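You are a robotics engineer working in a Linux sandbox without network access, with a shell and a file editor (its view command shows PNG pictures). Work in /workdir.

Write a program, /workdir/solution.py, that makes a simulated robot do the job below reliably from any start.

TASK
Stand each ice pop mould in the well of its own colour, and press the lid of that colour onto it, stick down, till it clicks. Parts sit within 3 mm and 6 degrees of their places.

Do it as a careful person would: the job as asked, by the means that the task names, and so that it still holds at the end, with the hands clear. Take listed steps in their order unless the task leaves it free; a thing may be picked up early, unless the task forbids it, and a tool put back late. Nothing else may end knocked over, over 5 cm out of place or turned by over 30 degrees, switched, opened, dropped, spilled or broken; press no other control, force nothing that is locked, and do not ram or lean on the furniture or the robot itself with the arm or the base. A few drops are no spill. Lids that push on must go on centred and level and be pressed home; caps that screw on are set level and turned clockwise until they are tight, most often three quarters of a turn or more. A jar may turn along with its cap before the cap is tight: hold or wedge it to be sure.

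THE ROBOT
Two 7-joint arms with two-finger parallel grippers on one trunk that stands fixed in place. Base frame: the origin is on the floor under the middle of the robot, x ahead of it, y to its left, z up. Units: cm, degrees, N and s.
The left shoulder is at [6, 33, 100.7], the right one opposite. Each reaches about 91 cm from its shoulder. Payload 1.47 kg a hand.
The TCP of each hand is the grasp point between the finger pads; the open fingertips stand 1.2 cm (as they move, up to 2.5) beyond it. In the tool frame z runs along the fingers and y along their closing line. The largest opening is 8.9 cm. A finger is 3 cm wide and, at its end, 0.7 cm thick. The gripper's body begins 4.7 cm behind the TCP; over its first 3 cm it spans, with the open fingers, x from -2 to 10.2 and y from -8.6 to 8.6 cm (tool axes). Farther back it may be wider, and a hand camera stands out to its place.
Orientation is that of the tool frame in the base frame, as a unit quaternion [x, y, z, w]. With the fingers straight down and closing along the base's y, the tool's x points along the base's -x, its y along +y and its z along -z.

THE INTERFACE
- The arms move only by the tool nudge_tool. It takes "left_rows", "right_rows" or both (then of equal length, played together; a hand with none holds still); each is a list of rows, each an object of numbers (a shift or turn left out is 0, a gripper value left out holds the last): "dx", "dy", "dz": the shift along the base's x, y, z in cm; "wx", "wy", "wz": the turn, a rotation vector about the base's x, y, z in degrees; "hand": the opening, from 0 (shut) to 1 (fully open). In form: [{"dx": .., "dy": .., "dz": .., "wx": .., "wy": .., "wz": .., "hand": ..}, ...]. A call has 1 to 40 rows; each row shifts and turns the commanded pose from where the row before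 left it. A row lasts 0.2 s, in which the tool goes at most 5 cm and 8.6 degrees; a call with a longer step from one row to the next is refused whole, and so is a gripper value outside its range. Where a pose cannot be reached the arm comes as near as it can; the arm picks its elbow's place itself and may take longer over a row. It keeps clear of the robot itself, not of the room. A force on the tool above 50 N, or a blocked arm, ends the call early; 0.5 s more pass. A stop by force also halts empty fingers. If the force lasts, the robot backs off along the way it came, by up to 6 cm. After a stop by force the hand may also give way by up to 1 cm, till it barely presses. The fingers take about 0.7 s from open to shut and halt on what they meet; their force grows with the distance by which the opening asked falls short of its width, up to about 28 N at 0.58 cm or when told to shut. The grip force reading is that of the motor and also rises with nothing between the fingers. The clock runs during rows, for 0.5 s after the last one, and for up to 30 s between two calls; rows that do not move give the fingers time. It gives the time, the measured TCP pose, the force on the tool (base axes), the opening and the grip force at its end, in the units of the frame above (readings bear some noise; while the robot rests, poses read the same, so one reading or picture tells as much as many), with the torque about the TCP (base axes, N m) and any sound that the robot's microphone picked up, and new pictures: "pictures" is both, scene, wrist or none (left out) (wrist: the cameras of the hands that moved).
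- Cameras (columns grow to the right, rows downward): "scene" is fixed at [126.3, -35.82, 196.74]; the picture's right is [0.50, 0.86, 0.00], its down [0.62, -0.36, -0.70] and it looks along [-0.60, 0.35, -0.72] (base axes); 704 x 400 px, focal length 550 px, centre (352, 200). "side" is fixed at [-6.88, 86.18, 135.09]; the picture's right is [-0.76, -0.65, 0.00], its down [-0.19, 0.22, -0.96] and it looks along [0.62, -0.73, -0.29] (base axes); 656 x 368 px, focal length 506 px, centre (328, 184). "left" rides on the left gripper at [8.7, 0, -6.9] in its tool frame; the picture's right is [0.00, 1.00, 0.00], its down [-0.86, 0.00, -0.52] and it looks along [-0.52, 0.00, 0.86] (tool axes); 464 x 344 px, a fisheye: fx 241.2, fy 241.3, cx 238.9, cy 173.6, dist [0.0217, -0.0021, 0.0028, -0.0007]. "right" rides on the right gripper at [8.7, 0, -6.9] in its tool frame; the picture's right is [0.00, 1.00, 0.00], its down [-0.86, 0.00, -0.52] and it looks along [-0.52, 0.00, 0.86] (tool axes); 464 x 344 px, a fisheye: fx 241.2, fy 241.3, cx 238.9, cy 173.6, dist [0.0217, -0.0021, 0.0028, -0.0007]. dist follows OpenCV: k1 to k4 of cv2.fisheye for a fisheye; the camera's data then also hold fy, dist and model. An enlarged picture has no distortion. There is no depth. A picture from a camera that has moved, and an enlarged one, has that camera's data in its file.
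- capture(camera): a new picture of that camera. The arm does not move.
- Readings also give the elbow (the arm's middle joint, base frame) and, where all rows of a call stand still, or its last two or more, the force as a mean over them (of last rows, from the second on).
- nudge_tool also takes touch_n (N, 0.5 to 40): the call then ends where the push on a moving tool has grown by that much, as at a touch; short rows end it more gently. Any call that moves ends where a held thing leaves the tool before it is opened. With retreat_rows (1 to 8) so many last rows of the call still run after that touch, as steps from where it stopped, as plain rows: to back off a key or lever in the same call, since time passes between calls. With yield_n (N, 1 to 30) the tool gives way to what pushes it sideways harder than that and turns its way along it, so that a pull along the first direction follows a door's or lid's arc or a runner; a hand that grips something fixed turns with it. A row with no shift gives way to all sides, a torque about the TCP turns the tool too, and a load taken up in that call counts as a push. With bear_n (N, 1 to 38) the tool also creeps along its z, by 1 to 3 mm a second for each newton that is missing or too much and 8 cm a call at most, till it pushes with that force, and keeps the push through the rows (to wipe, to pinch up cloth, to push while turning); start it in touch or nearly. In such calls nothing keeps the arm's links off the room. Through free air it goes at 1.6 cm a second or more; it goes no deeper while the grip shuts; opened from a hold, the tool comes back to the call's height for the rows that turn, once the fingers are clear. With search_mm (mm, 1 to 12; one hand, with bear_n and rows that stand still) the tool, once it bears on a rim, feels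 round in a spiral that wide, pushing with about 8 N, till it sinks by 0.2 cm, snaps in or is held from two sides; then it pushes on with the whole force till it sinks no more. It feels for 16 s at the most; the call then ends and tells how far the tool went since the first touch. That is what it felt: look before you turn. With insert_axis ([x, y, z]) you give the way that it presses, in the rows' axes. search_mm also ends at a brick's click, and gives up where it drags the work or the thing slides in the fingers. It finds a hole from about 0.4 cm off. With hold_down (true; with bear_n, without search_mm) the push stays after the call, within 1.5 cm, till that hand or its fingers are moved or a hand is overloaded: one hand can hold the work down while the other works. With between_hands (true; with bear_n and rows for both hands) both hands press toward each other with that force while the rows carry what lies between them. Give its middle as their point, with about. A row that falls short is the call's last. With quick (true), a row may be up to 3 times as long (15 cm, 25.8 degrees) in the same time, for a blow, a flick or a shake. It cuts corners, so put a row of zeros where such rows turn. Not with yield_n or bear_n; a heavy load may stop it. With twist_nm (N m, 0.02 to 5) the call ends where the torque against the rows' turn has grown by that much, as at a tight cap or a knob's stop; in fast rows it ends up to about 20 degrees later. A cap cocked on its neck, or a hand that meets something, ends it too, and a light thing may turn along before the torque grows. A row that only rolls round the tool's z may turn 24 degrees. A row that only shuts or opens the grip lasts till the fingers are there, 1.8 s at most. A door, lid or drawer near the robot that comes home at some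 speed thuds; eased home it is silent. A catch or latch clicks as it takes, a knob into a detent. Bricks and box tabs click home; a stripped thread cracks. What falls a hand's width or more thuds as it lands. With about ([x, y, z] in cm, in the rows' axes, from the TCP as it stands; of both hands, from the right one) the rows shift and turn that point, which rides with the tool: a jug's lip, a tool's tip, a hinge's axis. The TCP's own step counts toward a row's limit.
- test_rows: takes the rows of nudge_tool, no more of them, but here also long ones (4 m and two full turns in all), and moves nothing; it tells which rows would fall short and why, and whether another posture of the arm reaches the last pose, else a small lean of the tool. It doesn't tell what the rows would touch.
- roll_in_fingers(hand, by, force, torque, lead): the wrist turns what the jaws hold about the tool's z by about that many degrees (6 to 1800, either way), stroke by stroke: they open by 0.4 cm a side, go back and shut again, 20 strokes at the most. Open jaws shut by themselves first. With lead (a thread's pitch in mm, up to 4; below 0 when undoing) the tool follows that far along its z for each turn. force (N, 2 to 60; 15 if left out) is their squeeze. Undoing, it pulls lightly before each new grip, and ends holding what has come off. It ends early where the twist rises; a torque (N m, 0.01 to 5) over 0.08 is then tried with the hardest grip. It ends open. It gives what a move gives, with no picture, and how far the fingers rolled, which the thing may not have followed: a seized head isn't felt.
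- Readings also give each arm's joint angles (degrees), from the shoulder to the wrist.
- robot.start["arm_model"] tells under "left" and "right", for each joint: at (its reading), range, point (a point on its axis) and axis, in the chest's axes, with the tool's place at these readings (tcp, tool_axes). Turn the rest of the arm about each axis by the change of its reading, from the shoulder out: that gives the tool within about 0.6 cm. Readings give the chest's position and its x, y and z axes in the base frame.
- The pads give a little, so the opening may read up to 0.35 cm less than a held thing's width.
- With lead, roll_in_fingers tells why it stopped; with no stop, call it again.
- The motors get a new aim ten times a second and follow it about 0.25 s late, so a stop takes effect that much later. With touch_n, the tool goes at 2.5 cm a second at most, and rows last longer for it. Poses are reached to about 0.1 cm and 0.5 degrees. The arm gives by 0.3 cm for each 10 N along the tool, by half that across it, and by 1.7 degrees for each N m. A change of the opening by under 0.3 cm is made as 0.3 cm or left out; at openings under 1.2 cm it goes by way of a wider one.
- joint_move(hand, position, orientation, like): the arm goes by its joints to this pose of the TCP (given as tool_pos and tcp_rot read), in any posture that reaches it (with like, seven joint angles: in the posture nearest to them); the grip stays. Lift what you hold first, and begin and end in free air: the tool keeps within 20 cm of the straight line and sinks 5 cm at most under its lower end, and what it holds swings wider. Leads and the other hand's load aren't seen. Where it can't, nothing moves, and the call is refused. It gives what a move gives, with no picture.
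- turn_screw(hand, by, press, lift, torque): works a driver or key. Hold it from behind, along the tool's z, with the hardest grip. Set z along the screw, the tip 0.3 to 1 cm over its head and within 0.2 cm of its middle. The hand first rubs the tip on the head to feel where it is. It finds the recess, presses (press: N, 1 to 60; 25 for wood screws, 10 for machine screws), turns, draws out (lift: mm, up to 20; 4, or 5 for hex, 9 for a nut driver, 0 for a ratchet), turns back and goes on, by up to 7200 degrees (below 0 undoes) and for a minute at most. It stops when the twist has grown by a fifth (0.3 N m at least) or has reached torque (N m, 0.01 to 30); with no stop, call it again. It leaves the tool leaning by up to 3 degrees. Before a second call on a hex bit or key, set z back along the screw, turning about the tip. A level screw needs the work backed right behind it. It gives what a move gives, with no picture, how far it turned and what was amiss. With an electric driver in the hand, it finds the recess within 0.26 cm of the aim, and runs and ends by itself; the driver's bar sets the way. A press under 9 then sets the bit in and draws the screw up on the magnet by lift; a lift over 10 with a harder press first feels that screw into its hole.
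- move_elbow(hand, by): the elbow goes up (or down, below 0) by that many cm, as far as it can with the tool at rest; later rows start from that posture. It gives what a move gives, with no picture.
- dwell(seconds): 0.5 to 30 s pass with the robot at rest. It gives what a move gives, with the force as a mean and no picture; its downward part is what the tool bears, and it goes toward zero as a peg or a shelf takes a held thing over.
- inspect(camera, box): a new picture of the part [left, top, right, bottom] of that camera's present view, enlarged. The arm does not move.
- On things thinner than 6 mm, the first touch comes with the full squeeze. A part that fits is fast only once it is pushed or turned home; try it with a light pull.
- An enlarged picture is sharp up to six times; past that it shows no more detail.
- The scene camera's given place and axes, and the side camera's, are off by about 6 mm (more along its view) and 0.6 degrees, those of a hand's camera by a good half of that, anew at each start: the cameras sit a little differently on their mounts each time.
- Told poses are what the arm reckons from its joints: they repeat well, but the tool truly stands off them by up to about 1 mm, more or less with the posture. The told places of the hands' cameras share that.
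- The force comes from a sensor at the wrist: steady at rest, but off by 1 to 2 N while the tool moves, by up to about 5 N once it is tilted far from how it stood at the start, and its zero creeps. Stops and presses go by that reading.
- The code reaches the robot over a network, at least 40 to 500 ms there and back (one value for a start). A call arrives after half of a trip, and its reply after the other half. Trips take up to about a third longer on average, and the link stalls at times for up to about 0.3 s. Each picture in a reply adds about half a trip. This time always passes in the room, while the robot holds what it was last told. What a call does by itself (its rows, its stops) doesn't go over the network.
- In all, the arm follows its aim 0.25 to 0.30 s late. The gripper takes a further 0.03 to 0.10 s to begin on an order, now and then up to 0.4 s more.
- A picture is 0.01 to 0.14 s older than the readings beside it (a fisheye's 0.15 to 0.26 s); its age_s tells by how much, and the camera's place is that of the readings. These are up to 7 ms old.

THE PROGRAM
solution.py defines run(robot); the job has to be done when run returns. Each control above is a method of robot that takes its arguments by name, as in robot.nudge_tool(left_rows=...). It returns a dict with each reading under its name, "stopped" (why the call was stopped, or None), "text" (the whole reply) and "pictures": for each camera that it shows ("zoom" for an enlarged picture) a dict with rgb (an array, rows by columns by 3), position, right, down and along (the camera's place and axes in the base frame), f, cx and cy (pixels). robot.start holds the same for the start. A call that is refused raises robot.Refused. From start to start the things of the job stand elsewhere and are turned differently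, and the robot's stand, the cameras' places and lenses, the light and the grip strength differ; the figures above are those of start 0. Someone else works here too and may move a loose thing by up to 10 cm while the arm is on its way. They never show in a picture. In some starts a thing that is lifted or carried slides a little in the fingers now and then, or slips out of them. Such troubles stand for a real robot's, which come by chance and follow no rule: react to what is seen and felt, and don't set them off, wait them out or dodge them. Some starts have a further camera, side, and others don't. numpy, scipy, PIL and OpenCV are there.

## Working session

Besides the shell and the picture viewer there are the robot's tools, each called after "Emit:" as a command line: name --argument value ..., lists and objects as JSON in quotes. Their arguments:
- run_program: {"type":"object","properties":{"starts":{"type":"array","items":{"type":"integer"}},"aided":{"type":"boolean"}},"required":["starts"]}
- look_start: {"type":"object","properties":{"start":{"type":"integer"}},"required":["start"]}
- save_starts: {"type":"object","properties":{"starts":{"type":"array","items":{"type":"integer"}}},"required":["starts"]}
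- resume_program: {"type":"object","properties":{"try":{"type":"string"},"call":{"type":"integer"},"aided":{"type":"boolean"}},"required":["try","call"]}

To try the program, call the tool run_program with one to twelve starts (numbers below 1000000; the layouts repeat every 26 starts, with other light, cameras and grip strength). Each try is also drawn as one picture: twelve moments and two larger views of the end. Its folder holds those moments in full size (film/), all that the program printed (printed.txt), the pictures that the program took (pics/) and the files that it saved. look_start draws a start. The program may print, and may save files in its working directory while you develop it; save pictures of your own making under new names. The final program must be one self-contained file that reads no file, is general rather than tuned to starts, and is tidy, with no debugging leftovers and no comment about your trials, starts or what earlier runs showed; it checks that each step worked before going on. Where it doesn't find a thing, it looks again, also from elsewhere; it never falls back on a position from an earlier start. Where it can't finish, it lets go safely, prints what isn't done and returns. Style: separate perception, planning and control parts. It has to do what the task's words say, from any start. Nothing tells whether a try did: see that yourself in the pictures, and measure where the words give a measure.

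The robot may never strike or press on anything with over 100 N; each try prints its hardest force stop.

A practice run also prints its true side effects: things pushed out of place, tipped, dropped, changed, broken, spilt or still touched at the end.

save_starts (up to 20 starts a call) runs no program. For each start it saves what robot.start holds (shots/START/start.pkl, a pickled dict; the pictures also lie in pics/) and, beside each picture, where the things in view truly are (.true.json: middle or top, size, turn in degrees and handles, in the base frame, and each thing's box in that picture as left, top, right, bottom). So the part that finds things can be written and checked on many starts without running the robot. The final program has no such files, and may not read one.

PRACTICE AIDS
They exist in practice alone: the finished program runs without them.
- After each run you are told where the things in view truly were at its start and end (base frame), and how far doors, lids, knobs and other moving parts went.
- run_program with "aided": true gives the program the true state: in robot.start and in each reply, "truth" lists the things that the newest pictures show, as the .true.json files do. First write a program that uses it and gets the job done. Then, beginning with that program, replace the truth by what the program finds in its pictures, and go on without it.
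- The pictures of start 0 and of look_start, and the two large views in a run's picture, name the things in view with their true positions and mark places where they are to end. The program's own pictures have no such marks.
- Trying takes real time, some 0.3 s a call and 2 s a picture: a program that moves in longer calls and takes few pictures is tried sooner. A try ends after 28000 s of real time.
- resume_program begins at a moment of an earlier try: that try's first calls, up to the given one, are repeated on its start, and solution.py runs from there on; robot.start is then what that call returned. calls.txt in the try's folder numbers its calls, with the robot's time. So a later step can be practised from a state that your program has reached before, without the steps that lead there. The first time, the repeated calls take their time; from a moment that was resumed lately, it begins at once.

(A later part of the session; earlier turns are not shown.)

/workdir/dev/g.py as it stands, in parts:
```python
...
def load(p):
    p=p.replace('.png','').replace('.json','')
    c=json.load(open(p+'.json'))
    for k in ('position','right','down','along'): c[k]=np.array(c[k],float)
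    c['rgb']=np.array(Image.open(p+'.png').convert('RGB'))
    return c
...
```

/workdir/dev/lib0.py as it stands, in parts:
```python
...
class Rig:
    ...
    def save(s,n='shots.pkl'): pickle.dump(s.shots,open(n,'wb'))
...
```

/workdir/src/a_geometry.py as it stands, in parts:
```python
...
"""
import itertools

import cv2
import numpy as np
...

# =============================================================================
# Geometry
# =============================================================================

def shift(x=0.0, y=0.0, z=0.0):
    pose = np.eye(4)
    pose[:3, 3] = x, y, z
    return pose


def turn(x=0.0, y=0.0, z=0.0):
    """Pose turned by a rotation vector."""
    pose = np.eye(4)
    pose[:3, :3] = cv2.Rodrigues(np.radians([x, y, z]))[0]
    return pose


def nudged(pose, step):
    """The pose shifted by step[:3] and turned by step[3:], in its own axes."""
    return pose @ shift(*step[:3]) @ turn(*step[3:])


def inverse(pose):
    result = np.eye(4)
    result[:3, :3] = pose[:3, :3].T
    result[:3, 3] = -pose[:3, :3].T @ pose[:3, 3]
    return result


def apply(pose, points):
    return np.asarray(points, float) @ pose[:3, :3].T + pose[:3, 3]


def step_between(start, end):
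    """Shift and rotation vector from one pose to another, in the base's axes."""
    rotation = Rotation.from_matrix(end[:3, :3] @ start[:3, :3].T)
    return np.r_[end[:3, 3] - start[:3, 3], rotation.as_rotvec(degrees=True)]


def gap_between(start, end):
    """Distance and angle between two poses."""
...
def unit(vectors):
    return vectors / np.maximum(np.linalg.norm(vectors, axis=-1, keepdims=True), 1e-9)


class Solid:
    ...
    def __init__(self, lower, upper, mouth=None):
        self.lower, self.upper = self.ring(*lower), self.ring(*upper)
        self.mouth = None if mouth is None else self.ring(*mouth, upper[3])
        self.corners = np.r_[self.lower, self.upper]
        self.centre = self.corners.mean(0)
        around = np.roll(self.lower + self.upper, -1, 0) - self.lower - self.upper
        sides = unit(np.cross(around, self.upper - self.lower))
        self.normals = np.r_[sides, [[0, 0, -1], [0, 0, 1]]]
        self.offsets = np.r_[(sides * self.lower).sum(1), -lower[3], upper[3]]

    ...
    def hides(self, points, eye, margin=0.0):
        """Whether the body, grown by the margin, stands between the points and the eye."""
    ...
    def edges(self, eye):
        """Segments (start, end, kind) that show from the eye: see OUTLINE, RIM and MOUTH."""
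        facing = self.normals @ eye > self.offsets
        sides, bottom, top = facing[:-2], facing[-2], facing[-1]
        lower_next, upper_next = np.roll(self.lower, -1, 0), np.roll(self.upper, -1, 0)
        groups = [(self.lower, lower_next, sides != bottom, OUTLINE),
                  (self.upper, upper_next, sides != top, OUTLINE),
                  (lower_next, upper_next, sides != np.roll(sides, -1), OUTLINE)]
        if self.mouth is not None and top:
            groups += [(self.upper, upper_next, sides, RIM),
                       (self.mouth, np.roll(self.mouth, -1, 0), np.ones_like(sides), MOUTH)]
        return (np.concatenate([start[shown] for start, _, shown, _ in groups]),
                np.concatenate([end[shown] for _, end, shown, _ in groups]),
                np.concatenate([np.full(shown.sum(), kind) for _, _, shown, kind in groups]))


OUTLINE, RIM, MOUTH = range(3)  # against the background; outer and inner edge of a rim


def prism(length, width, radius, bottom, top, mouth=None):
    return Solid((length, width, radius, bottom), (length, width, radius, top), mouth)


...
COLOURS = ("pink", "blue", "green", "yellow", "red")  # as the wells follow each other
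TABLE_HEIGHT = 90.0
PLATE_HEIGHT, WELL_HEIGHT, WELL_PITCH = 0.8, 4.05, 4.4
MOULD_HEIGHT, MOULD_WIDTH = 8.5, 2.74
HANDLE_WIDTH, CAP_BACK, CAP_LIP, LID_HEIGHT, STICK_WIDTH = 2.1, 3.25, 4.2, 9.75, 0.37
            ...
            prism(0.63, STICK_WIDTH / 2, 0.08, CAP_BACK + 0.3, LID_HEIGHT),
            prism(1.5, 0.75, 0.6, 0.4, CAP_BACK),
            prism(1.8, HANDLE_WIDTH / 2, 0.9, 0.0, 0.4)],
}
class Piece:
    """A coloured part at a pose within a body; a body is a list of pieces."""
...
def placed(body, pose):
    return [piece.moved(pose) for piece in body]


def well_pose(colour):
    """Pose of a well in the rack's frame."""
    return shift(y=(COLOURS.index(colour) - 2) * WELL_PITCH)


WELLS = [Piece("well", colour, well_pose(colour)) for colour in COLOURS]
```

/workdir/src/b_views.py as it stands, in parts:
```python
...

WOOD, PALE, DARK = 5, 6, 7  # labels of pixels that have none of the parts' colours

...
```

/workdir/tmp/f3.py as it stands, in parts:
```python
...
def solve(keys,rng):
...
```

```bash
cd /workdir
python3 - <<'E'
s=open('/workdir/src/a_geometry.py').read()
s=s.replace("import itertools\n","import itertools\nimport time\n")
s=s.replace('''        if self.mouth is not None and top:
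            groups += [(self.upper, upper_next, sides, RIM),
                       (self.mouth, np.roll(self.mouth, -1, 0), np.ones_like(sides), MOUTH)]
''','''        if self.mouth is not None and top:
            groups += [(self.upper, upper_next, sides, RIM),
                       (self.mouth, np.roll(self.mouth, -1, 0), np.ones_like(sides), MOUTH)]
        if bottom:
            groups.append((self.lower, lower_next, sides, CREASE))
''').replace("see OUTLINE, RIM and MOUTH.","").replace("that show from the eye: ","that show from the eye.")
s=s.replace('''OUTLINE, RIM, MOUTH = range(3)  # against the background; outer and inner edge of a rim
''','''# Kinds of edges: against the background, outer and inner edge of a rim, between two faces.
OUTLINE, RIM, MOUTH, CREASE = range(4)
''')
s=s.replace("prism(1.5, 0.75, 0.6, 0.4, CAP_BACK)","prism(1.55, 0.8, 0.7, 0.4, CAP_BACK)").replace("prism(1.8, HANDLE_WIDTH / 2, 0.9, 0.0, 0.4)","prism(1.86, HANDLE_WIDTH / 2, 0.93, 0.0, 0.4)")
s=s.replace("PLATE_HEIGHT, WELL_HEIGHT, WELL_PITCH = 0.8,","PLATE_HEIGHT, WELL_HEIGHT, WELL_PITCH = 0.9,")
s+='''

# =============================================================================
# The hand, in the tool's frame
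# =============================================================================

HANDS = ("left", "right")
FULL_OPENING = 8.9
CAMERA = shift(8.7, 0, -6.93) @ turn(y=-31.17) @ turn(z=90)
FINGER_BOXES = 4  # so many of the hand's boxes are the fingers


def finger_reach(opening):
    """How far the fingertips stand beyond the TCP."""
    return 2.45 - 0.09 * (opening / 2 - 0.7) ** 2


def hand_boxes(opening):
    """Boxes (lower corner, upper corner) that hold the hand."""
    y, tip = opening / 2, finger_reach(opening)
    one_side = [((-1.5, y, tip - 4.45), (1.5, y + 0.7, tip)),
                ((-0.8, y, tip - 6.7), (0.8, y + 1.35, tip - 0.35)),
                ((-1.3, y + 0.3, -6.0), (1.3, y + 2.7, tip - 3.7)),
                ((-1.0, y + 2.7, -8.0), (1.0, min(y + 4.75, 8.6), tip - 4.6))]
    boxes = []
    for low, high in one_side:
        boxes += [(low, high), ((low[0], -high[1], low[2]), (high[0], -low[1], high[2]))]
    return np.array(boxes + [((-2.2, -5.1, -8.0), (2.2, 5.1, -4.7)),     # palm
                             ((-3.9, -5.1, -15.0), (3.9, 5.1, -8.0)),    # body
                             ((-6.0, -1.8, -13.0), (-3.0, 1.8, -7.5)),   # box on its back
                             ((3.5, -0.6, -12.0), (8.0, 0.6, -8.0)),     # camera stalk
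                             ((7.2, -1.5, -9.7), (11.2, 1.5, -5.7)),     # camera
                             ((-5.0, -5.0, -30.0), (5.0, 5.0, -15.0))])  # wrist


def hand_screens(tool, opening):
    """The fingers, their links and the palm as (solid, pose), to tell what they hide."""
    screens = []
    for low, high in hand_boxes(opening)[:2 * FINGER_BOXES + 1]:
        (x, y, _), (length, width, _) = (low + high) / 2, (high - low) / 2
        screens.append((prism(length, width, 0.05, low[2], high[2]), tool @ shift(x, y)))
    return screens
'''
open('/workdir/src/a_geometry.py','w').write(s)

s=open('/workdir/src/b_views.py').read()
s=s[:s.index("WOOD, PALE")]+'''WOOD, PALE, UNKNOWN = 5, 6, 7  # labels of pixels that have none of the parts' colours


def label_colours(rgb):
    """For each pixel the index of its part colour, or WOOD, PALE or UNKNOWN (dark)."""
    smooth = cv2.GaussianBlur(rgb.astype(np.float32) / 255, (0, 0), 0.7)
    hue, strength, value = cv2.split(cv2.cvtColor(smooth, cv2.COLOR_RGB2HSV))
    hue = np.where(hue > 290, hue - 360, hue)
    red = (hue > -4) & (hue < 16) & (strength > 0.55)
    tests = [(hue < 9) & (hue > -45) & (strength > 0.2) & ~red,
             (hue > 195) & (hue < 255) & (strength > 0.27),
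             (hue > 66) & (hue < 160) & (strength > 0.3),
             (hue > 33) & (hue < 62) & (strength > np.clip(0.62 - (hue - 36) * 0.016, 0.42, 0.68)),
             red]
    labels = np.where(strength < 0.22, PALE, WOOD).astype(np.uint8)
    labels[value < 0.22] = UNKNOWN
    for index, test in enumerate(tests):
        labels[test & (value > 0.13)] = index
    return labels


def camera_pose(picture):
    axes = np.array([picture["right"], picture["down"], picture["along"]], float).T
    pose = shift(*picture["position"])
    pose[:3, :3] = Rotation.from_matrix(axes).as_matrix()
    return pose


class View:
    """A picture with its camera.

    `mount` corrects the camera's told pose; `screens` are parts of the robot in its way.
    """

    def __init__(self, picture, mount=np.eye(4), screens=()):
        self.rgb = np.asarray(picture["rgb"])
        self.size = np.array(self.rgb.shape[1::-1])
        self.told = camera_pose(picture)
        self.pose = self.told @ mount
        self.focal = np.array([picture["f"], picture.get("fy", picture["f"])], float)
        self.centre = np.array([picture["cx"], picture["cy"]], float) - 0.5
        self.fisheye = picture["dist"] if picture.get("model") == "fisheye" else None
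        self.labels = label_colours(self.rgb)
        self.smooth = cv2.GaussianBlur(self.rgb.astype(np.float32), (0, 0), 0.8)
        self.screens = list(screens)

    @property
    def eye(self):
        return self.pose[:3, 3]

    def project(self, points, pose=None):
        local = apply(inverse(self.pose if pose is None else pose), points)
        if self.fisheye is None:
            flat = local[..., :2] / np.maximum(local[..., 2:], 0.1)
        else:
            radius = np.maximum(np.linalg.norm(local[..., :2], axis=-1, keepdims=True), 1e-9)
            angle = np.arctan2(radius, local[..., 2:])
            bend = 1 + sum(k * angle ** (2 * n + 2) for n, k in enumerate(self.fisheye))
            flat = local[..., :2] / radius * angle * bend
        return flat * self.focal + self.centre

    def contains(self, pixels, border=0.0):
        return ((pixels >= border) & (pixels <= self.size - 1 - border)).all(-1)

    def pixels_per_cm(self, points):
        return self.focal[0] / np.linalg.norm(points - self.eye, axis=-1)

    def outlines(self, solids):
        """The convex outline of each (solid, pose), in eighths of a pixel."""
        pixels = self.project(np.array([apply(pose, solid.corners) for solid, pose in solids]))
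        return [cv2.convexHull(corners) for corners in np.round(8 * np.clip(pixels, -4000, 4000)).astype(np.int32)]

    def silhouette(self, solids, grow=0):
        """Mask of the pixels that the (solid, pose) cover."""
        mask = np.zeros(self.labels.shape, np.uint8)
        for outline in self.outlines(solids) if solids else ():
            cv2.fillConvexPoly(mask, outline, 1, shift=3)
        return cv2.dilate(mask, np.ones((2 * grow + 1, 2 * grow + 1), np.uint8)) > 0


# =============================================================================
# Perception: finding a body by its silhouette
# =============================================================================

class Search:
    """Finds bodies in some views; the pixels of the `known` pieces count for nothing."""
    CELL = 0.5
    XS, YS, ZS = np.arange(36, 92, CELL), np.arange(-62, 56, CELL), np.arange(0.5, 13, 1.0)

    def __init__(self, views, known=()):
        self.views = views
        self.labels = [np.where(view.silhouette(view.screens), UNKNOWN, view.labels) for view in views]
        self.cells = None
        self.explain(known)

    def explain(self, pieces):
        for view, labels in zip(self.views, self.labels):
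            for piece in pieces:
                grow = min(int(0.25 * view.pixels_per_cm(piece.pose[:3, 3])), 20)
                covered = view.silhouette(solids_of([piece]), grow)
                labels[covered & (labels == COLOURS.index(piece.colour))] = UNKNOWN

    @staticmethod
    def votes(piece):
        """What each label says for the piece being there."""
        votes = np.array([-0.25] * len(COLOURS) + [-1.0, -0.2 if piece.kind == "well" else -0.8, -0.05])
        votes[COLOURS.index(piece.colour)] = 1.0
        return votes.astype(np.float32)

    def cover(self, pieces):
        """Area (cm2) that speaks for the pieces less that against them, and their seen area."""
        score = area = 0.0
        for view, labels in zip(self.views, self.labels):
            for piece in pieces:
                outlines = view.outlines(solids_of([piece]))
                corners = np.concatenate(outlines)[:, 0] // 8
                low, high = np.maximum(corners.min(0), 0), np.minimum(corners.max(0) + 2, view.size)
                if (high <= low).any():
                    continue
                mask = np.zeros((high - low)[::-1], np.uint8)
                for outline in outlines:
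                    cv2.fillConvexPoly(mask, outline - 8 * low.astype(np.int32), 1, shift=3)
                counts = np.bincount(labels[low[1]:high[1], low[0]:high[0]][mask > 0], minlength=UNKNOWN + 1)
                scale = view.pixels_per_cm(piece.pose[:3, 3]) ** -2
                score += scale * counts @ self.votes(piece)
                area += scale * counts[:UNKNOWN].sum()
        return score, area

    def polish(self, body, pose, steps):
        """Take the given steps, and ever smaller ones, while the silhouette fits better."""
        best = self.cover(placed(body, pose))[0]
        for size in (1.0, 0.5, 0.2):
            for _ in range(10):
                before = best
                for step in size * np.r_[steps, -steps]:
                    trial = nudged(pose, step)
                    score = self.cover(placed(body, trial))[0]
                    if score > best:
                        best, pose = score, trial
                if best == before:
                    break
        return pose

    def candidates(self, body, table, headings, count):
        """The best poses on a grid over the table, judged by points within the body."""
        if self.cells is None:
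            grid = np.stack(np.meshgrid(table + self.ZS, self.XS, self.YS, indexing="ij"), -1)[..., [1, 2, 0]]
            pixels = [np.round(view.project(grid)) for view in self.views]
            seen = [view.contains(at) for view, at in zip(self.views, pixels)]
            self.cells = [(inside, at[inside].astype(int).T) for inside, at in zip(seen, pixels)]
        scores = np.zeros((len(headings), len(self.XS), len(self.YS)), np.float32)
        for piece in body:
            field = np.zeros((len(self.ZS), len(self.XS), len(self.YS)), np.float32)
            for labels, (seen, (u, v)) in zip(self.labels, self.cells):
                field[seen] += self.votes(piece)[labels[v, u]]
            points = apply(piece.pose, np.concatenate(
                [solid.centre + share * (solid.corners[3::7] - solid.centre)
                 for solid in piece.solids for share in (0.4, 0.85)]))
            for score, angle in zip(scores, headings):
                for x, y, z in apply(turn(z=angle), points):
                    layer = field[int(np.clip(z, 0, len(self.ZS) - 1))]
                    score += np.roll(layer, (-round(x / self.CELL), -round(y / self.CELL)), (0, 1))
        poses = []
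        for _ in range(count):
            k, i, j = np.unravel_index(scores.argmax(), scores.shape)
            if scores[k, i, j] <= 0:
                break
            poses.append(shift(self.XS[i], self.YS[j], table) @ turn(z=headings[k]))
            scores[:, max(i - 6, 0):i + 7, max(j - 6, 0):j + 7] = 0
        return poses

    def find(self, body, table, rest=np.eye(4), sweep=180):
        """Pose, score and share of agreement of the best match of the body resting as `rest`."""
        resting, best = placed(body, rest), (None, 0.0, 0.0)
        span = max(np.linalg.norm(piece.corners()[:, :2], axis=1).max() for piece in resting)
        steps = np.diag([0.6, 0.6, 0, 0, 0, np.degrees(0.6 / span)])[[0, 1, 5]]
        for pose in self.candidates(resting, table, np.arange(0, sweep, 12.0), 3):
            pose = self.polish(resting, pose, steps[:2])
            turned = [pose @ turn(z=angle) for angle in np.arange(0, sweep, 20)]
            pose = self.polish(resting, max(turned, key=lambda trial: self.cover(placed(resting, trial))[0]), steps)
            score, area = self.cover(placed(resting, pose))
            if score > best[1]:
                best = pose @ rest, score, score / area
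        return best
'''
open('/workdir/src/b_views.py','w').write(s)
s=open('/workdir/src/a_geometry.py').read()
s=s.replace('''def well_pose(colour):''','''def solids_of(pieces):
    return [(solid, piece.pose) for piece in pieces for solid in piece.solids]


def well_pose(colour):''')
open('/workdir/src/a_geometry.py','w').write(s)
E
cat > src/c_fit.py <<'E'


# =============================================================================
# Perception: measuring a pose from edges
# =============================================================================

def hidden(points, eye, solids, margin):
    """Which of the points the (solid, pose) hide from the eye."""
    result = np.zeros(len(points), bool)
    middle = points.mean(0)
    sight, spread = unit(middle - eye), np.linalg.norm(points - middle, axis=1).max()
    for solid, pose in solids:
        if np.linalg.norm(np.cross(apply(pose, solid.centre) - eye, sight)) < spread + solid.radius + margin:
            local = inverse(pose)
            result |= solid.hides(apply(local, points), apply(local, eye), margin)
    return result


def edge_points(view, piece, scene):
    """Points on the piece's edges that the view should show, their kinds and outward normals."""
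    kin = view.silhouette(solids_of([other for other in scene if other.colour == piece.colour]))
    found = []
    for solid in piece.solids:
        start, end, kinds = solid.edges(apply(inverse(piece.pose), view.eye))
        counts = np.maximum(np.round(np.linalg.norm(end - start, axis=1) / 0.2), 1).astype(int)
        index = np.repeat(np.arange(len(counts)), counts)
        along = np.concatenate([(np.arange(count) + 0.5) / count for count in counts])[:, None]
        local, kinds = start[index] + along * (end - start)[index], kinds[index]
        points = apply(piece.pose, local)
        pixels = view.project(points)
        tangents = unit(view.project(apply(piece.pose, local + 0.01 * unit(end - start)[index])) - pixels)
        normals = tangents[:, ::-1] * [1, -1]
        middles = np.where(kinds[:, None] == OUTLINE, solid.centre, solid.upper.mean(0))
        normals *= np.where(((pixels - view.project(apply(piece.pose, middles))) * normals).sum(1) < 0, -1, 1)[:, None]
        beyond = pixels + normals * np.maximum(0.12 * view.pixels_per_cm(points), 2.0)[:, None]
        others = [(other, pose) for other, pose in solids_of(scene) if not (other is solid and pose is piece.pose)]
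        keep = (view.contains(pixels, 4) & view.contains(beyond)
                & ~hidden(points, view.eye, others, 0.03) & ~hidden(points, view.eye, view.screens, 0.1))
        if piece.kind == "well":
            keep &= local[:, 2] > WELL_HEIGHT - 0.8  # lower down the wall mirrors the white plate
        u, v = np.round(beyond[keep]).astype(int).T
        kinds = np.where((kinds[keep] == OUTLINE) & kin[v, u], CREASE, kinds[keep])
        found.append((points[keep], kinds, normals[keep]))
    return [np.concatenate(column) for column in zip(*found)]


def profiles(image, pixels, normals, offsets):
    """The image along each normal, averaged a little along the edge."""
    total = 0.0
    for across in (-1.5, 0.0, 1.5):
        at = (pixels + across * normals[:, ::-1] * [1, -1])[:, None] + normals[:, None] * offsets[:, None]
        at = at.astype(np.float32)
        total = total + cv2.remap(image, at[..., 0], at[..., 1], cv2.INTER_LINEAR, borderMode=cv2.BORDER_REPLICATE)
    return total / 3


def match_edges(view, piece, scene, reach):
    """Edge points of the piece, with their normals and the pixels where the picture has them.

    Only matched points are returned; the last value is the number that were looked for.
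    """
    points, kinds, normals = edge_points(view, piece, scene)
    if reach > 0.2:  # from afar only the signed edges are safe
        points, normals, kinds = (column[kinds != CREASE] for column in (points, normals, kinds))
    if not len(points):
        return points, normals, normals, 0
    pixels, scale = view.project(points), view.pixels_per_cm(points.mean(0))
    span, lag = max(int(reach * scale), 2), int(np.clip(0.08 * scale, 2, 5))
    offsets = np.arange(-span - lag - 3, span + lag + 4.0)
    member = (view.labels == COLOURS.index(piece.colour)).astype(np.float32)
    colours = profiles(view.smooth, pixels, normals, offsets)
    inside = profiles(member, pixels, normals, offsets)
    light = np.log(colours.max(2) + 20)

    def falls(values):
        sums = np.cumsum(values, 1)
        middle = np.arange(lag + 3, len(offsets) - lag - 3)
        return (sums[:, middle - 1] - sums[:, middle - lag - 1] - sums[:, middle + lag] + sums[:, middle]) / lag

    glow = falls(inside * np.clip(colours.max(2) / 110, 0, 1))
    shade = falls(light) * inside[:, lag + 3:-lag - 3]
    strength = np.choose(kinds[:, None], [glow, 2 * shade + glow, -2 * shade - glow, 1.5 * np.abs(shade)])
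    near = offsets[lag + 3:-lag - 3]
    best = (strength * np.exp(-0.5 * (near / span) ** 2)).argmax(1)
    rows = np.arange(len(points))
    matched = strength[rows, best] > 0.2

    best = best + lag + 3
    contrast = unit(colours[rows, best + lag] - colours[rows, best - lag])
    window = best[:, None] + np.arange(-3, 4)
    slope = ((colours[rows[:, None], window + 1] - colours[rows[:, None], window - 1]) * contrast[:, None]).sum(2)
    weight = np.maximum(slope - 0.5 * slope.max(1, keepdims=True), 0) + 1e-9
    offset = (weight * offsets[window]).sum(1) / weight.sum(1)
    targets = pixels + normals * offset[:, None]
    return points[matched], normals[matched], targets[matched], len(points)


def fit_edges(views, body, others, poses_of, spread, reaches):
    """Find the parameters at which the body's edges lie on those of the pictures.

    `poses_of(parameters)` gives the body's pose and each camera's; `spread` is how far each
    parameter is expected to lie from zero. Returns the parameters and, for each view, the
    share of the edges that fit and their number.
    """
    spread = np.asarray(spread, float)
    values = np.zeros(len(spread))
    for reach in reaches:
        pose, cameras = poses_of(values)
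        pieces, matches = placed(body, pose), []
        for view, camera in zip(views, cameras):
            view.pose = camera
            found = [match_edges(view, piece, pieces + list(others), reach) for piece in pieces]
            points, normals, targets = (np.concatenate([entry[k] for entry in found]) for k in range(3))
            matches.append((apply(inverse(pose), points), normals / view.pixels_per_cm(points)[:, None],
                            targets, sum(entry[3] for entry in found)))

        def misses(trial):
            body_pose, camera_poses = poses_of(trial)
            return [((view.project(apply(body_pose, points), camera) - targets) * normals).sum(1)
                    for view, camera, (points, normals, targets, _) in zip(views, camera_poses, matches)]

        for tolerance in (reach, reach / 2.5, reach / 5):
            miss = np.concatenate(misses(values))
            jacobian = np.array([np.concatenate(misses(values + step)) - miss for step in np.diag(spread * 1e-3)]) * 1e3
            weights = 1 / (1 + (miss / tolerance) ** 2) ** 2 / max(0.08, reach) ** 2
            normal = (jacobian * weights) @ jacobian.T + np.eye(len(values))
            values = values - spread * np.linalg.solve(normal, (jacobian * weights) @ miss + values / spread)
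    counts = [(np.abs(miss) < 0.05).sum() for miss in misses(values)]
    return values, [(count / max(match[3], 1), count) for count, match in zip(counts, matches)]


REACHES = (0.6, 0.5, 0.35, 0.25, 0.16, 0.12, 0.1)


def measure(views, body, pose, spread, others=(), reaches=REACHES):
    """The body's pose near the given one, and the share of its edges that fit (0 if few show)."""
    cameras = [view.pose for view in views]
    values, fits = fit_edges(views, body, others, lambda step: (nudged(pose, step), cameras), spread, reaches)
    return nudged(pose, values), max(share if count >= 25 else 0.0 for share, count in fits)


def calibrate(views, rack, others):
    """A hand camera's mount and the rack's pose, from views of the rack from several sides."""
    def poses_of(values):
        return nudged(rack, values[:6]), [nudged(view.told, values[6:]) for view in views]

    spread = [1.0, 1.0, 0.3, 0.1, 0.1, 4.0] + [0.35] * 3 + [0.4] * 3
    values, fits = fit_edges(views, WELLS, others, poses_of, spread, (0.9, 0.7) + REACHES)
    return nudged(np.eye(4), values[6:]), nudged(rack, values[:6]), min(share for share, _ in fits)
E
sed -i 's/        self.centre = self.corners.mean(0)/        self.centre = self.corners.mean(0)\n        self.radius = np.linalg.norm(self.corners - self.centre, axis=1).max()/' src/a_geometry.py
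cat > dev/h.py <<'E'
import glob,pickle,time,sys
exec(''.join(open(f).read() for f in sorted(glob.glob('/workdir/src/[a-z]_*.py'))))
from PIL import Image
np.set_printoptions(suppress=True,precision=2,linewidth=170)
def overlay(v,pieces,others=(),sc=1.5,reach=.1):
    im=cv2.resize(v.rgb,None,fx=sc,fy=sc,interpolation=cv2.INTER_CUBIC)
    for p in pieces:
        P,k,n=edge_points(v,p,list(pieces)+list(others))
        for q,kk in zip(v.project(P),k): cv2.circle(im,tuple(np.round((q+.5)*sc-.5).astype(int)),1,[(0,255,255),(255,255,255),(255,255,255),(0,255,0)][kk],-1)
    return im
def sheet(ims,cols,out='/workdir/tmp/m.png'):
    h=max(i.shape[0] for i in ims);w=max(i.shape[1] for i in ims)
    W=np.zeros((h*((len(ims)+cols-1)//cols),w*cols,3),np.uint8)
    for k,i in enumerate(ims): W[(k//cols)*h:(k//cols)*h+i.shape[0],(k%cols)*w:(k%cols)*w+i.shape[1]]=i
    Image.fromarray(W).save(out)
def six(T): return np.r_[T[:3,3],Rotation.from_matrix(T[:3,:3]).as_rotvec(degrees=True)]
E
cat > tmp/t.py <<'E'
exec(open('dev/h.py').read())
S=pickle.load(open('runs/005_start0/shots.pkl','rb'))
print(CAMERA.round(4))
M={}
for h in HANDS:
    V=[View(s) for s in S if s['tag']=='well' and s['hand']==h]
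    t=time.time(); m,r,q=calibrate(V,shift(52.3,6.4,90)@turn(z=-6),[]); print(h,six(m),six(r),q,time.time()-t)
M={'right':nudged(np.eye(4),[.129,-.077,-.058,.305,.075,.419]),'left':nudged(np.eye(4),[-.154,.512,-.26,.62,-.215,-.282])}
for tag,c,p0 in(('lid','pink',shift(58.254,-28.073,90)@turn(z=-19.65)),('mould','pink',shift(59.545,34.887,90)@turn(z=15.44))):
  for s in S:
    if s['tag']==tag:
        p,q=measure([View(s,M[s['hand']])],[Piece(tag,c)],nudged(p0,[.3,-.2,.1,0,0,8]),[1,1,.5,.2,.2,15]); print(tag,six(inverse(p0)@p),round(q,2))
A={s['tag']:s for s in pickle.load(open('runs/007_start0/shots.pkl','rb'))}
ims=[]
for tag,kind,g,o in(('heldm','mould',shift(z=8.3)@turn(y=180),2.75),('mw','mould',shift(z=8.3)@turn(y=180),2.75),('heldl','lid',shift(z=8.7)@turn(y=180),.4),('hr','lid',shift(z=8.7)@turn(y=180),.4),('hl3','lid',shift(z=.6),2.1),('lm','lid',shift(z=.6),2.1),('lm2','lid',shift(z=.6),2.1),('lm3','lid',shift(z=.6),2.1)):
    s=A[tag]; tool=camera_pose(s)@inverse(CAMERA); v=View(s,M[s['hand']],hand_screens(tool,o))
    oth=placed(WELLS,shift(52.537,6.175,90)@turn(z=-4.13))+([Piece('mould','pink',shift(51.9,-2.62,90.95)@turn(z=-4.13))] if kind=='lid' else [])
    p,q=measure([v],[Piece(kind,'pink',inverse(g))],tool,[.5,.2,.5,2,5,2],oth); print(tag,six(inverse(tool)@p),round(q,2))
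    ims.append(overlay(v,[Piece(kind,'pink',p@inverse(g))],oth,1.0))
sheet(ims,4)
E
python3 tmp/t.py
```

```text
[[ 0.   -0.86 -0.52  8.7 ]
 [ 1.    0.    0.    0.  ]
 [ 0.   -0.52  0.86 -6.93]
 [ 0.    0.    0.    1.  ]]
left [-0.06  0.04 -0.17  0.03 -0.17 -0.06] [52.6   6.33 89.88  0.   -0.   -4.31] 0.8948598130841121 0.22005009651184082
right [ 0.06 -0.2  -0.02  0.08  0.21  0.21] [52.5   6.15 90.05  0.03  0.03 -3.9 ] 0.8200836820083682 0.43262553215026855
lid [-0.01 -0.01 -0.03 -0.   -0.01 -0.03] 0.83
lid [ 0.02  0.01 -0.05 -0.01 -0.02  0.06] 0.79
lid [-0.03 -0.04  0.04  0.    0.01  0.34] 0.83
lid [-0.    0.01 -0.04  0.01 -0.01  0.17] 0.89
lid [ 0.02 -0.01 -0.02  0.01  0.01  0.43] 0.73
lid [-0.06 -0.08  0.06 -0.    0.02  0.05] 0.72
mould [-0.01 -0.    0.01 -0.02 -0.    0.23] 0.85
mould [ 0.02 -0.01  0.08  0.04 -0.02  0.45] 0.88
mould [ 0.05 -0.02 -0.07 -0.03 -0.04  0.  ] 0.88
mould [-0.01  0.04 -0.04 -0.09 -0.02 -0.48] 0.96
mould [ 0.1  -0.31 -0.12 -0.01 -0.04  0.36] 0.79
heldm [-0.09 -0.08  0.02  0.22 -0.19  0.12] 0.74
mw [-0.02 -0.08 -0.03  0.23 -0.06 -0.02] 0.68
heldl [ 0.02  0.02 -0.05 -0.09 -0.4   0.38] 0.77
hr [-0.01  0.03 -0.06  0.04  0.29  0.35] 0.75
hl3 [-0.22 -0.07  0.35  0.03  0.57 -0.16] 0.79
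lm [-0.24 -0.08  0.41 -0.03  0.7  -0.1 ] 0.78
lm2 [ 0.   -0.08  0.12  0.09 -0.42 -0.01] 0.71
lm3 [ 0.01 -0.08  0.11  0.15 -0.25 -0.03] 0.62
```

View /workdir/tmp/m.png

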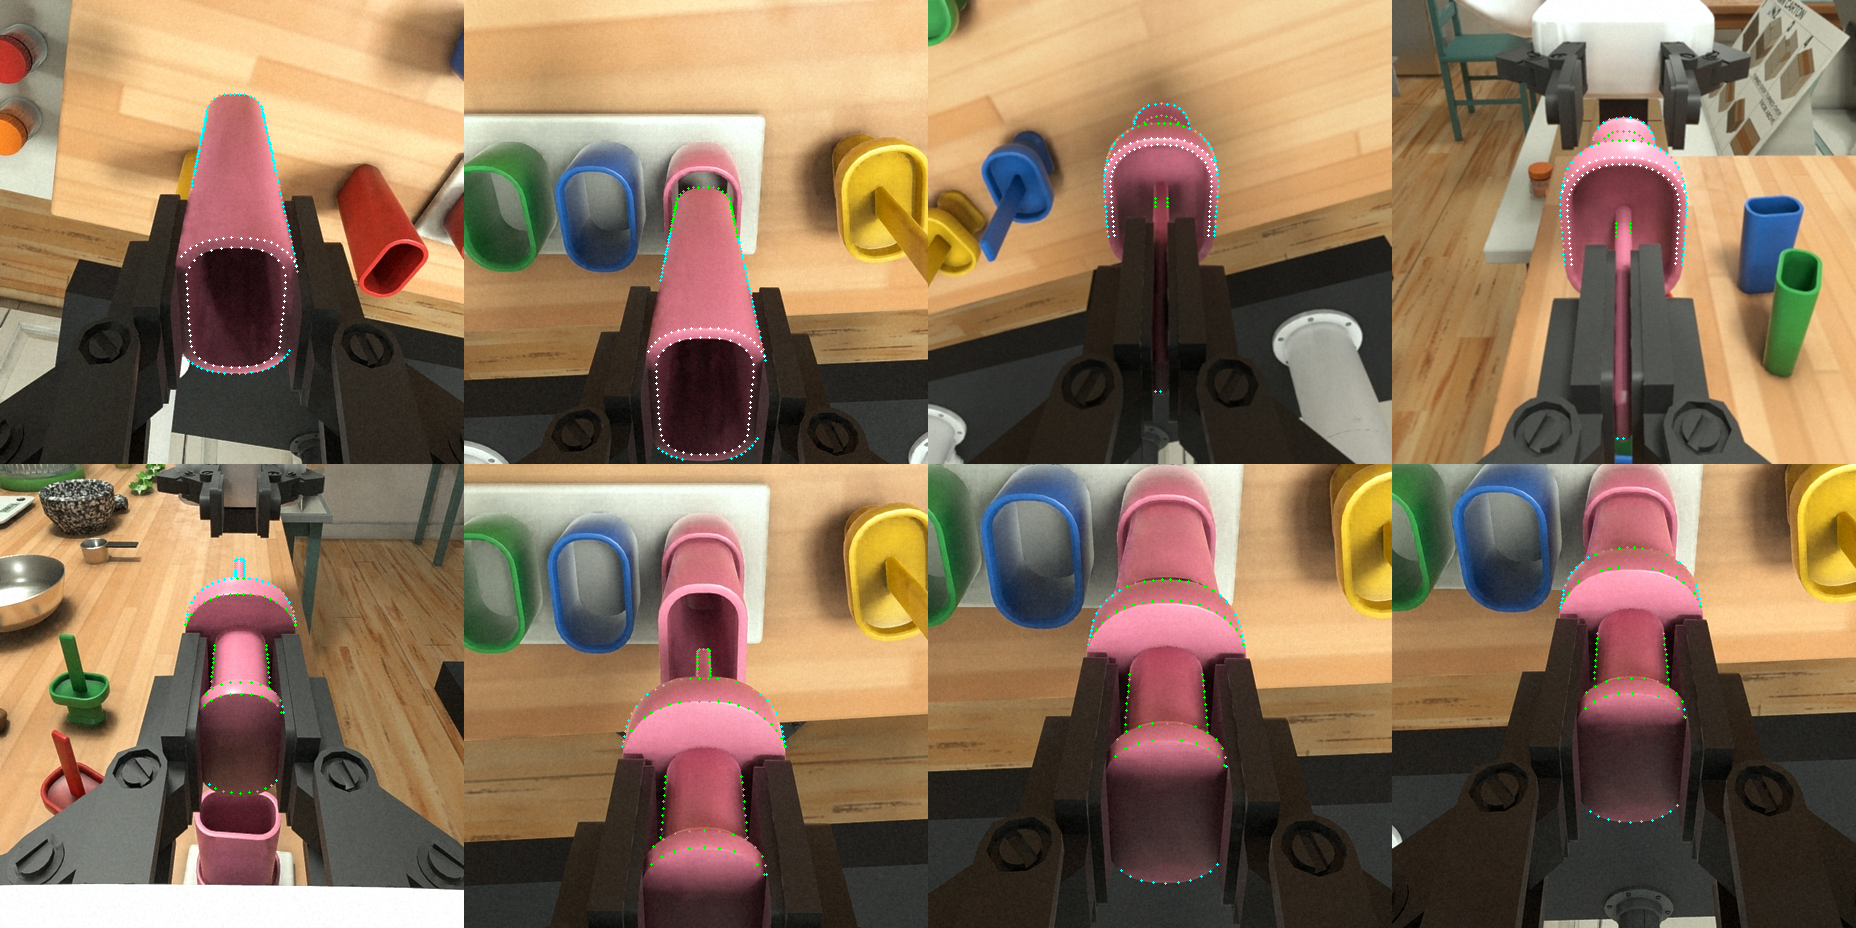

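```bash
cd /workdir; ls; ls src dev tmp runs
```

```text
dev
pics
runs
shots
solution.py
src
start0
tmp
dev:
fit0.py
g.py
h.py
kin.py
lib0.py
mont.py

runs:
002_start1
003_start0
004_start0
005_start0
006_start9
007_start0
008_start0

src:
a_geometry.py
b_views.py
c_fit.py

tmp:
P.pkl
a.py
c.py
e.py
f1.py
f2.py
f3.py
gr.py
k.py
layouts.pkl
m.png
ov0.png
ov1.png
s.py
t.py
```

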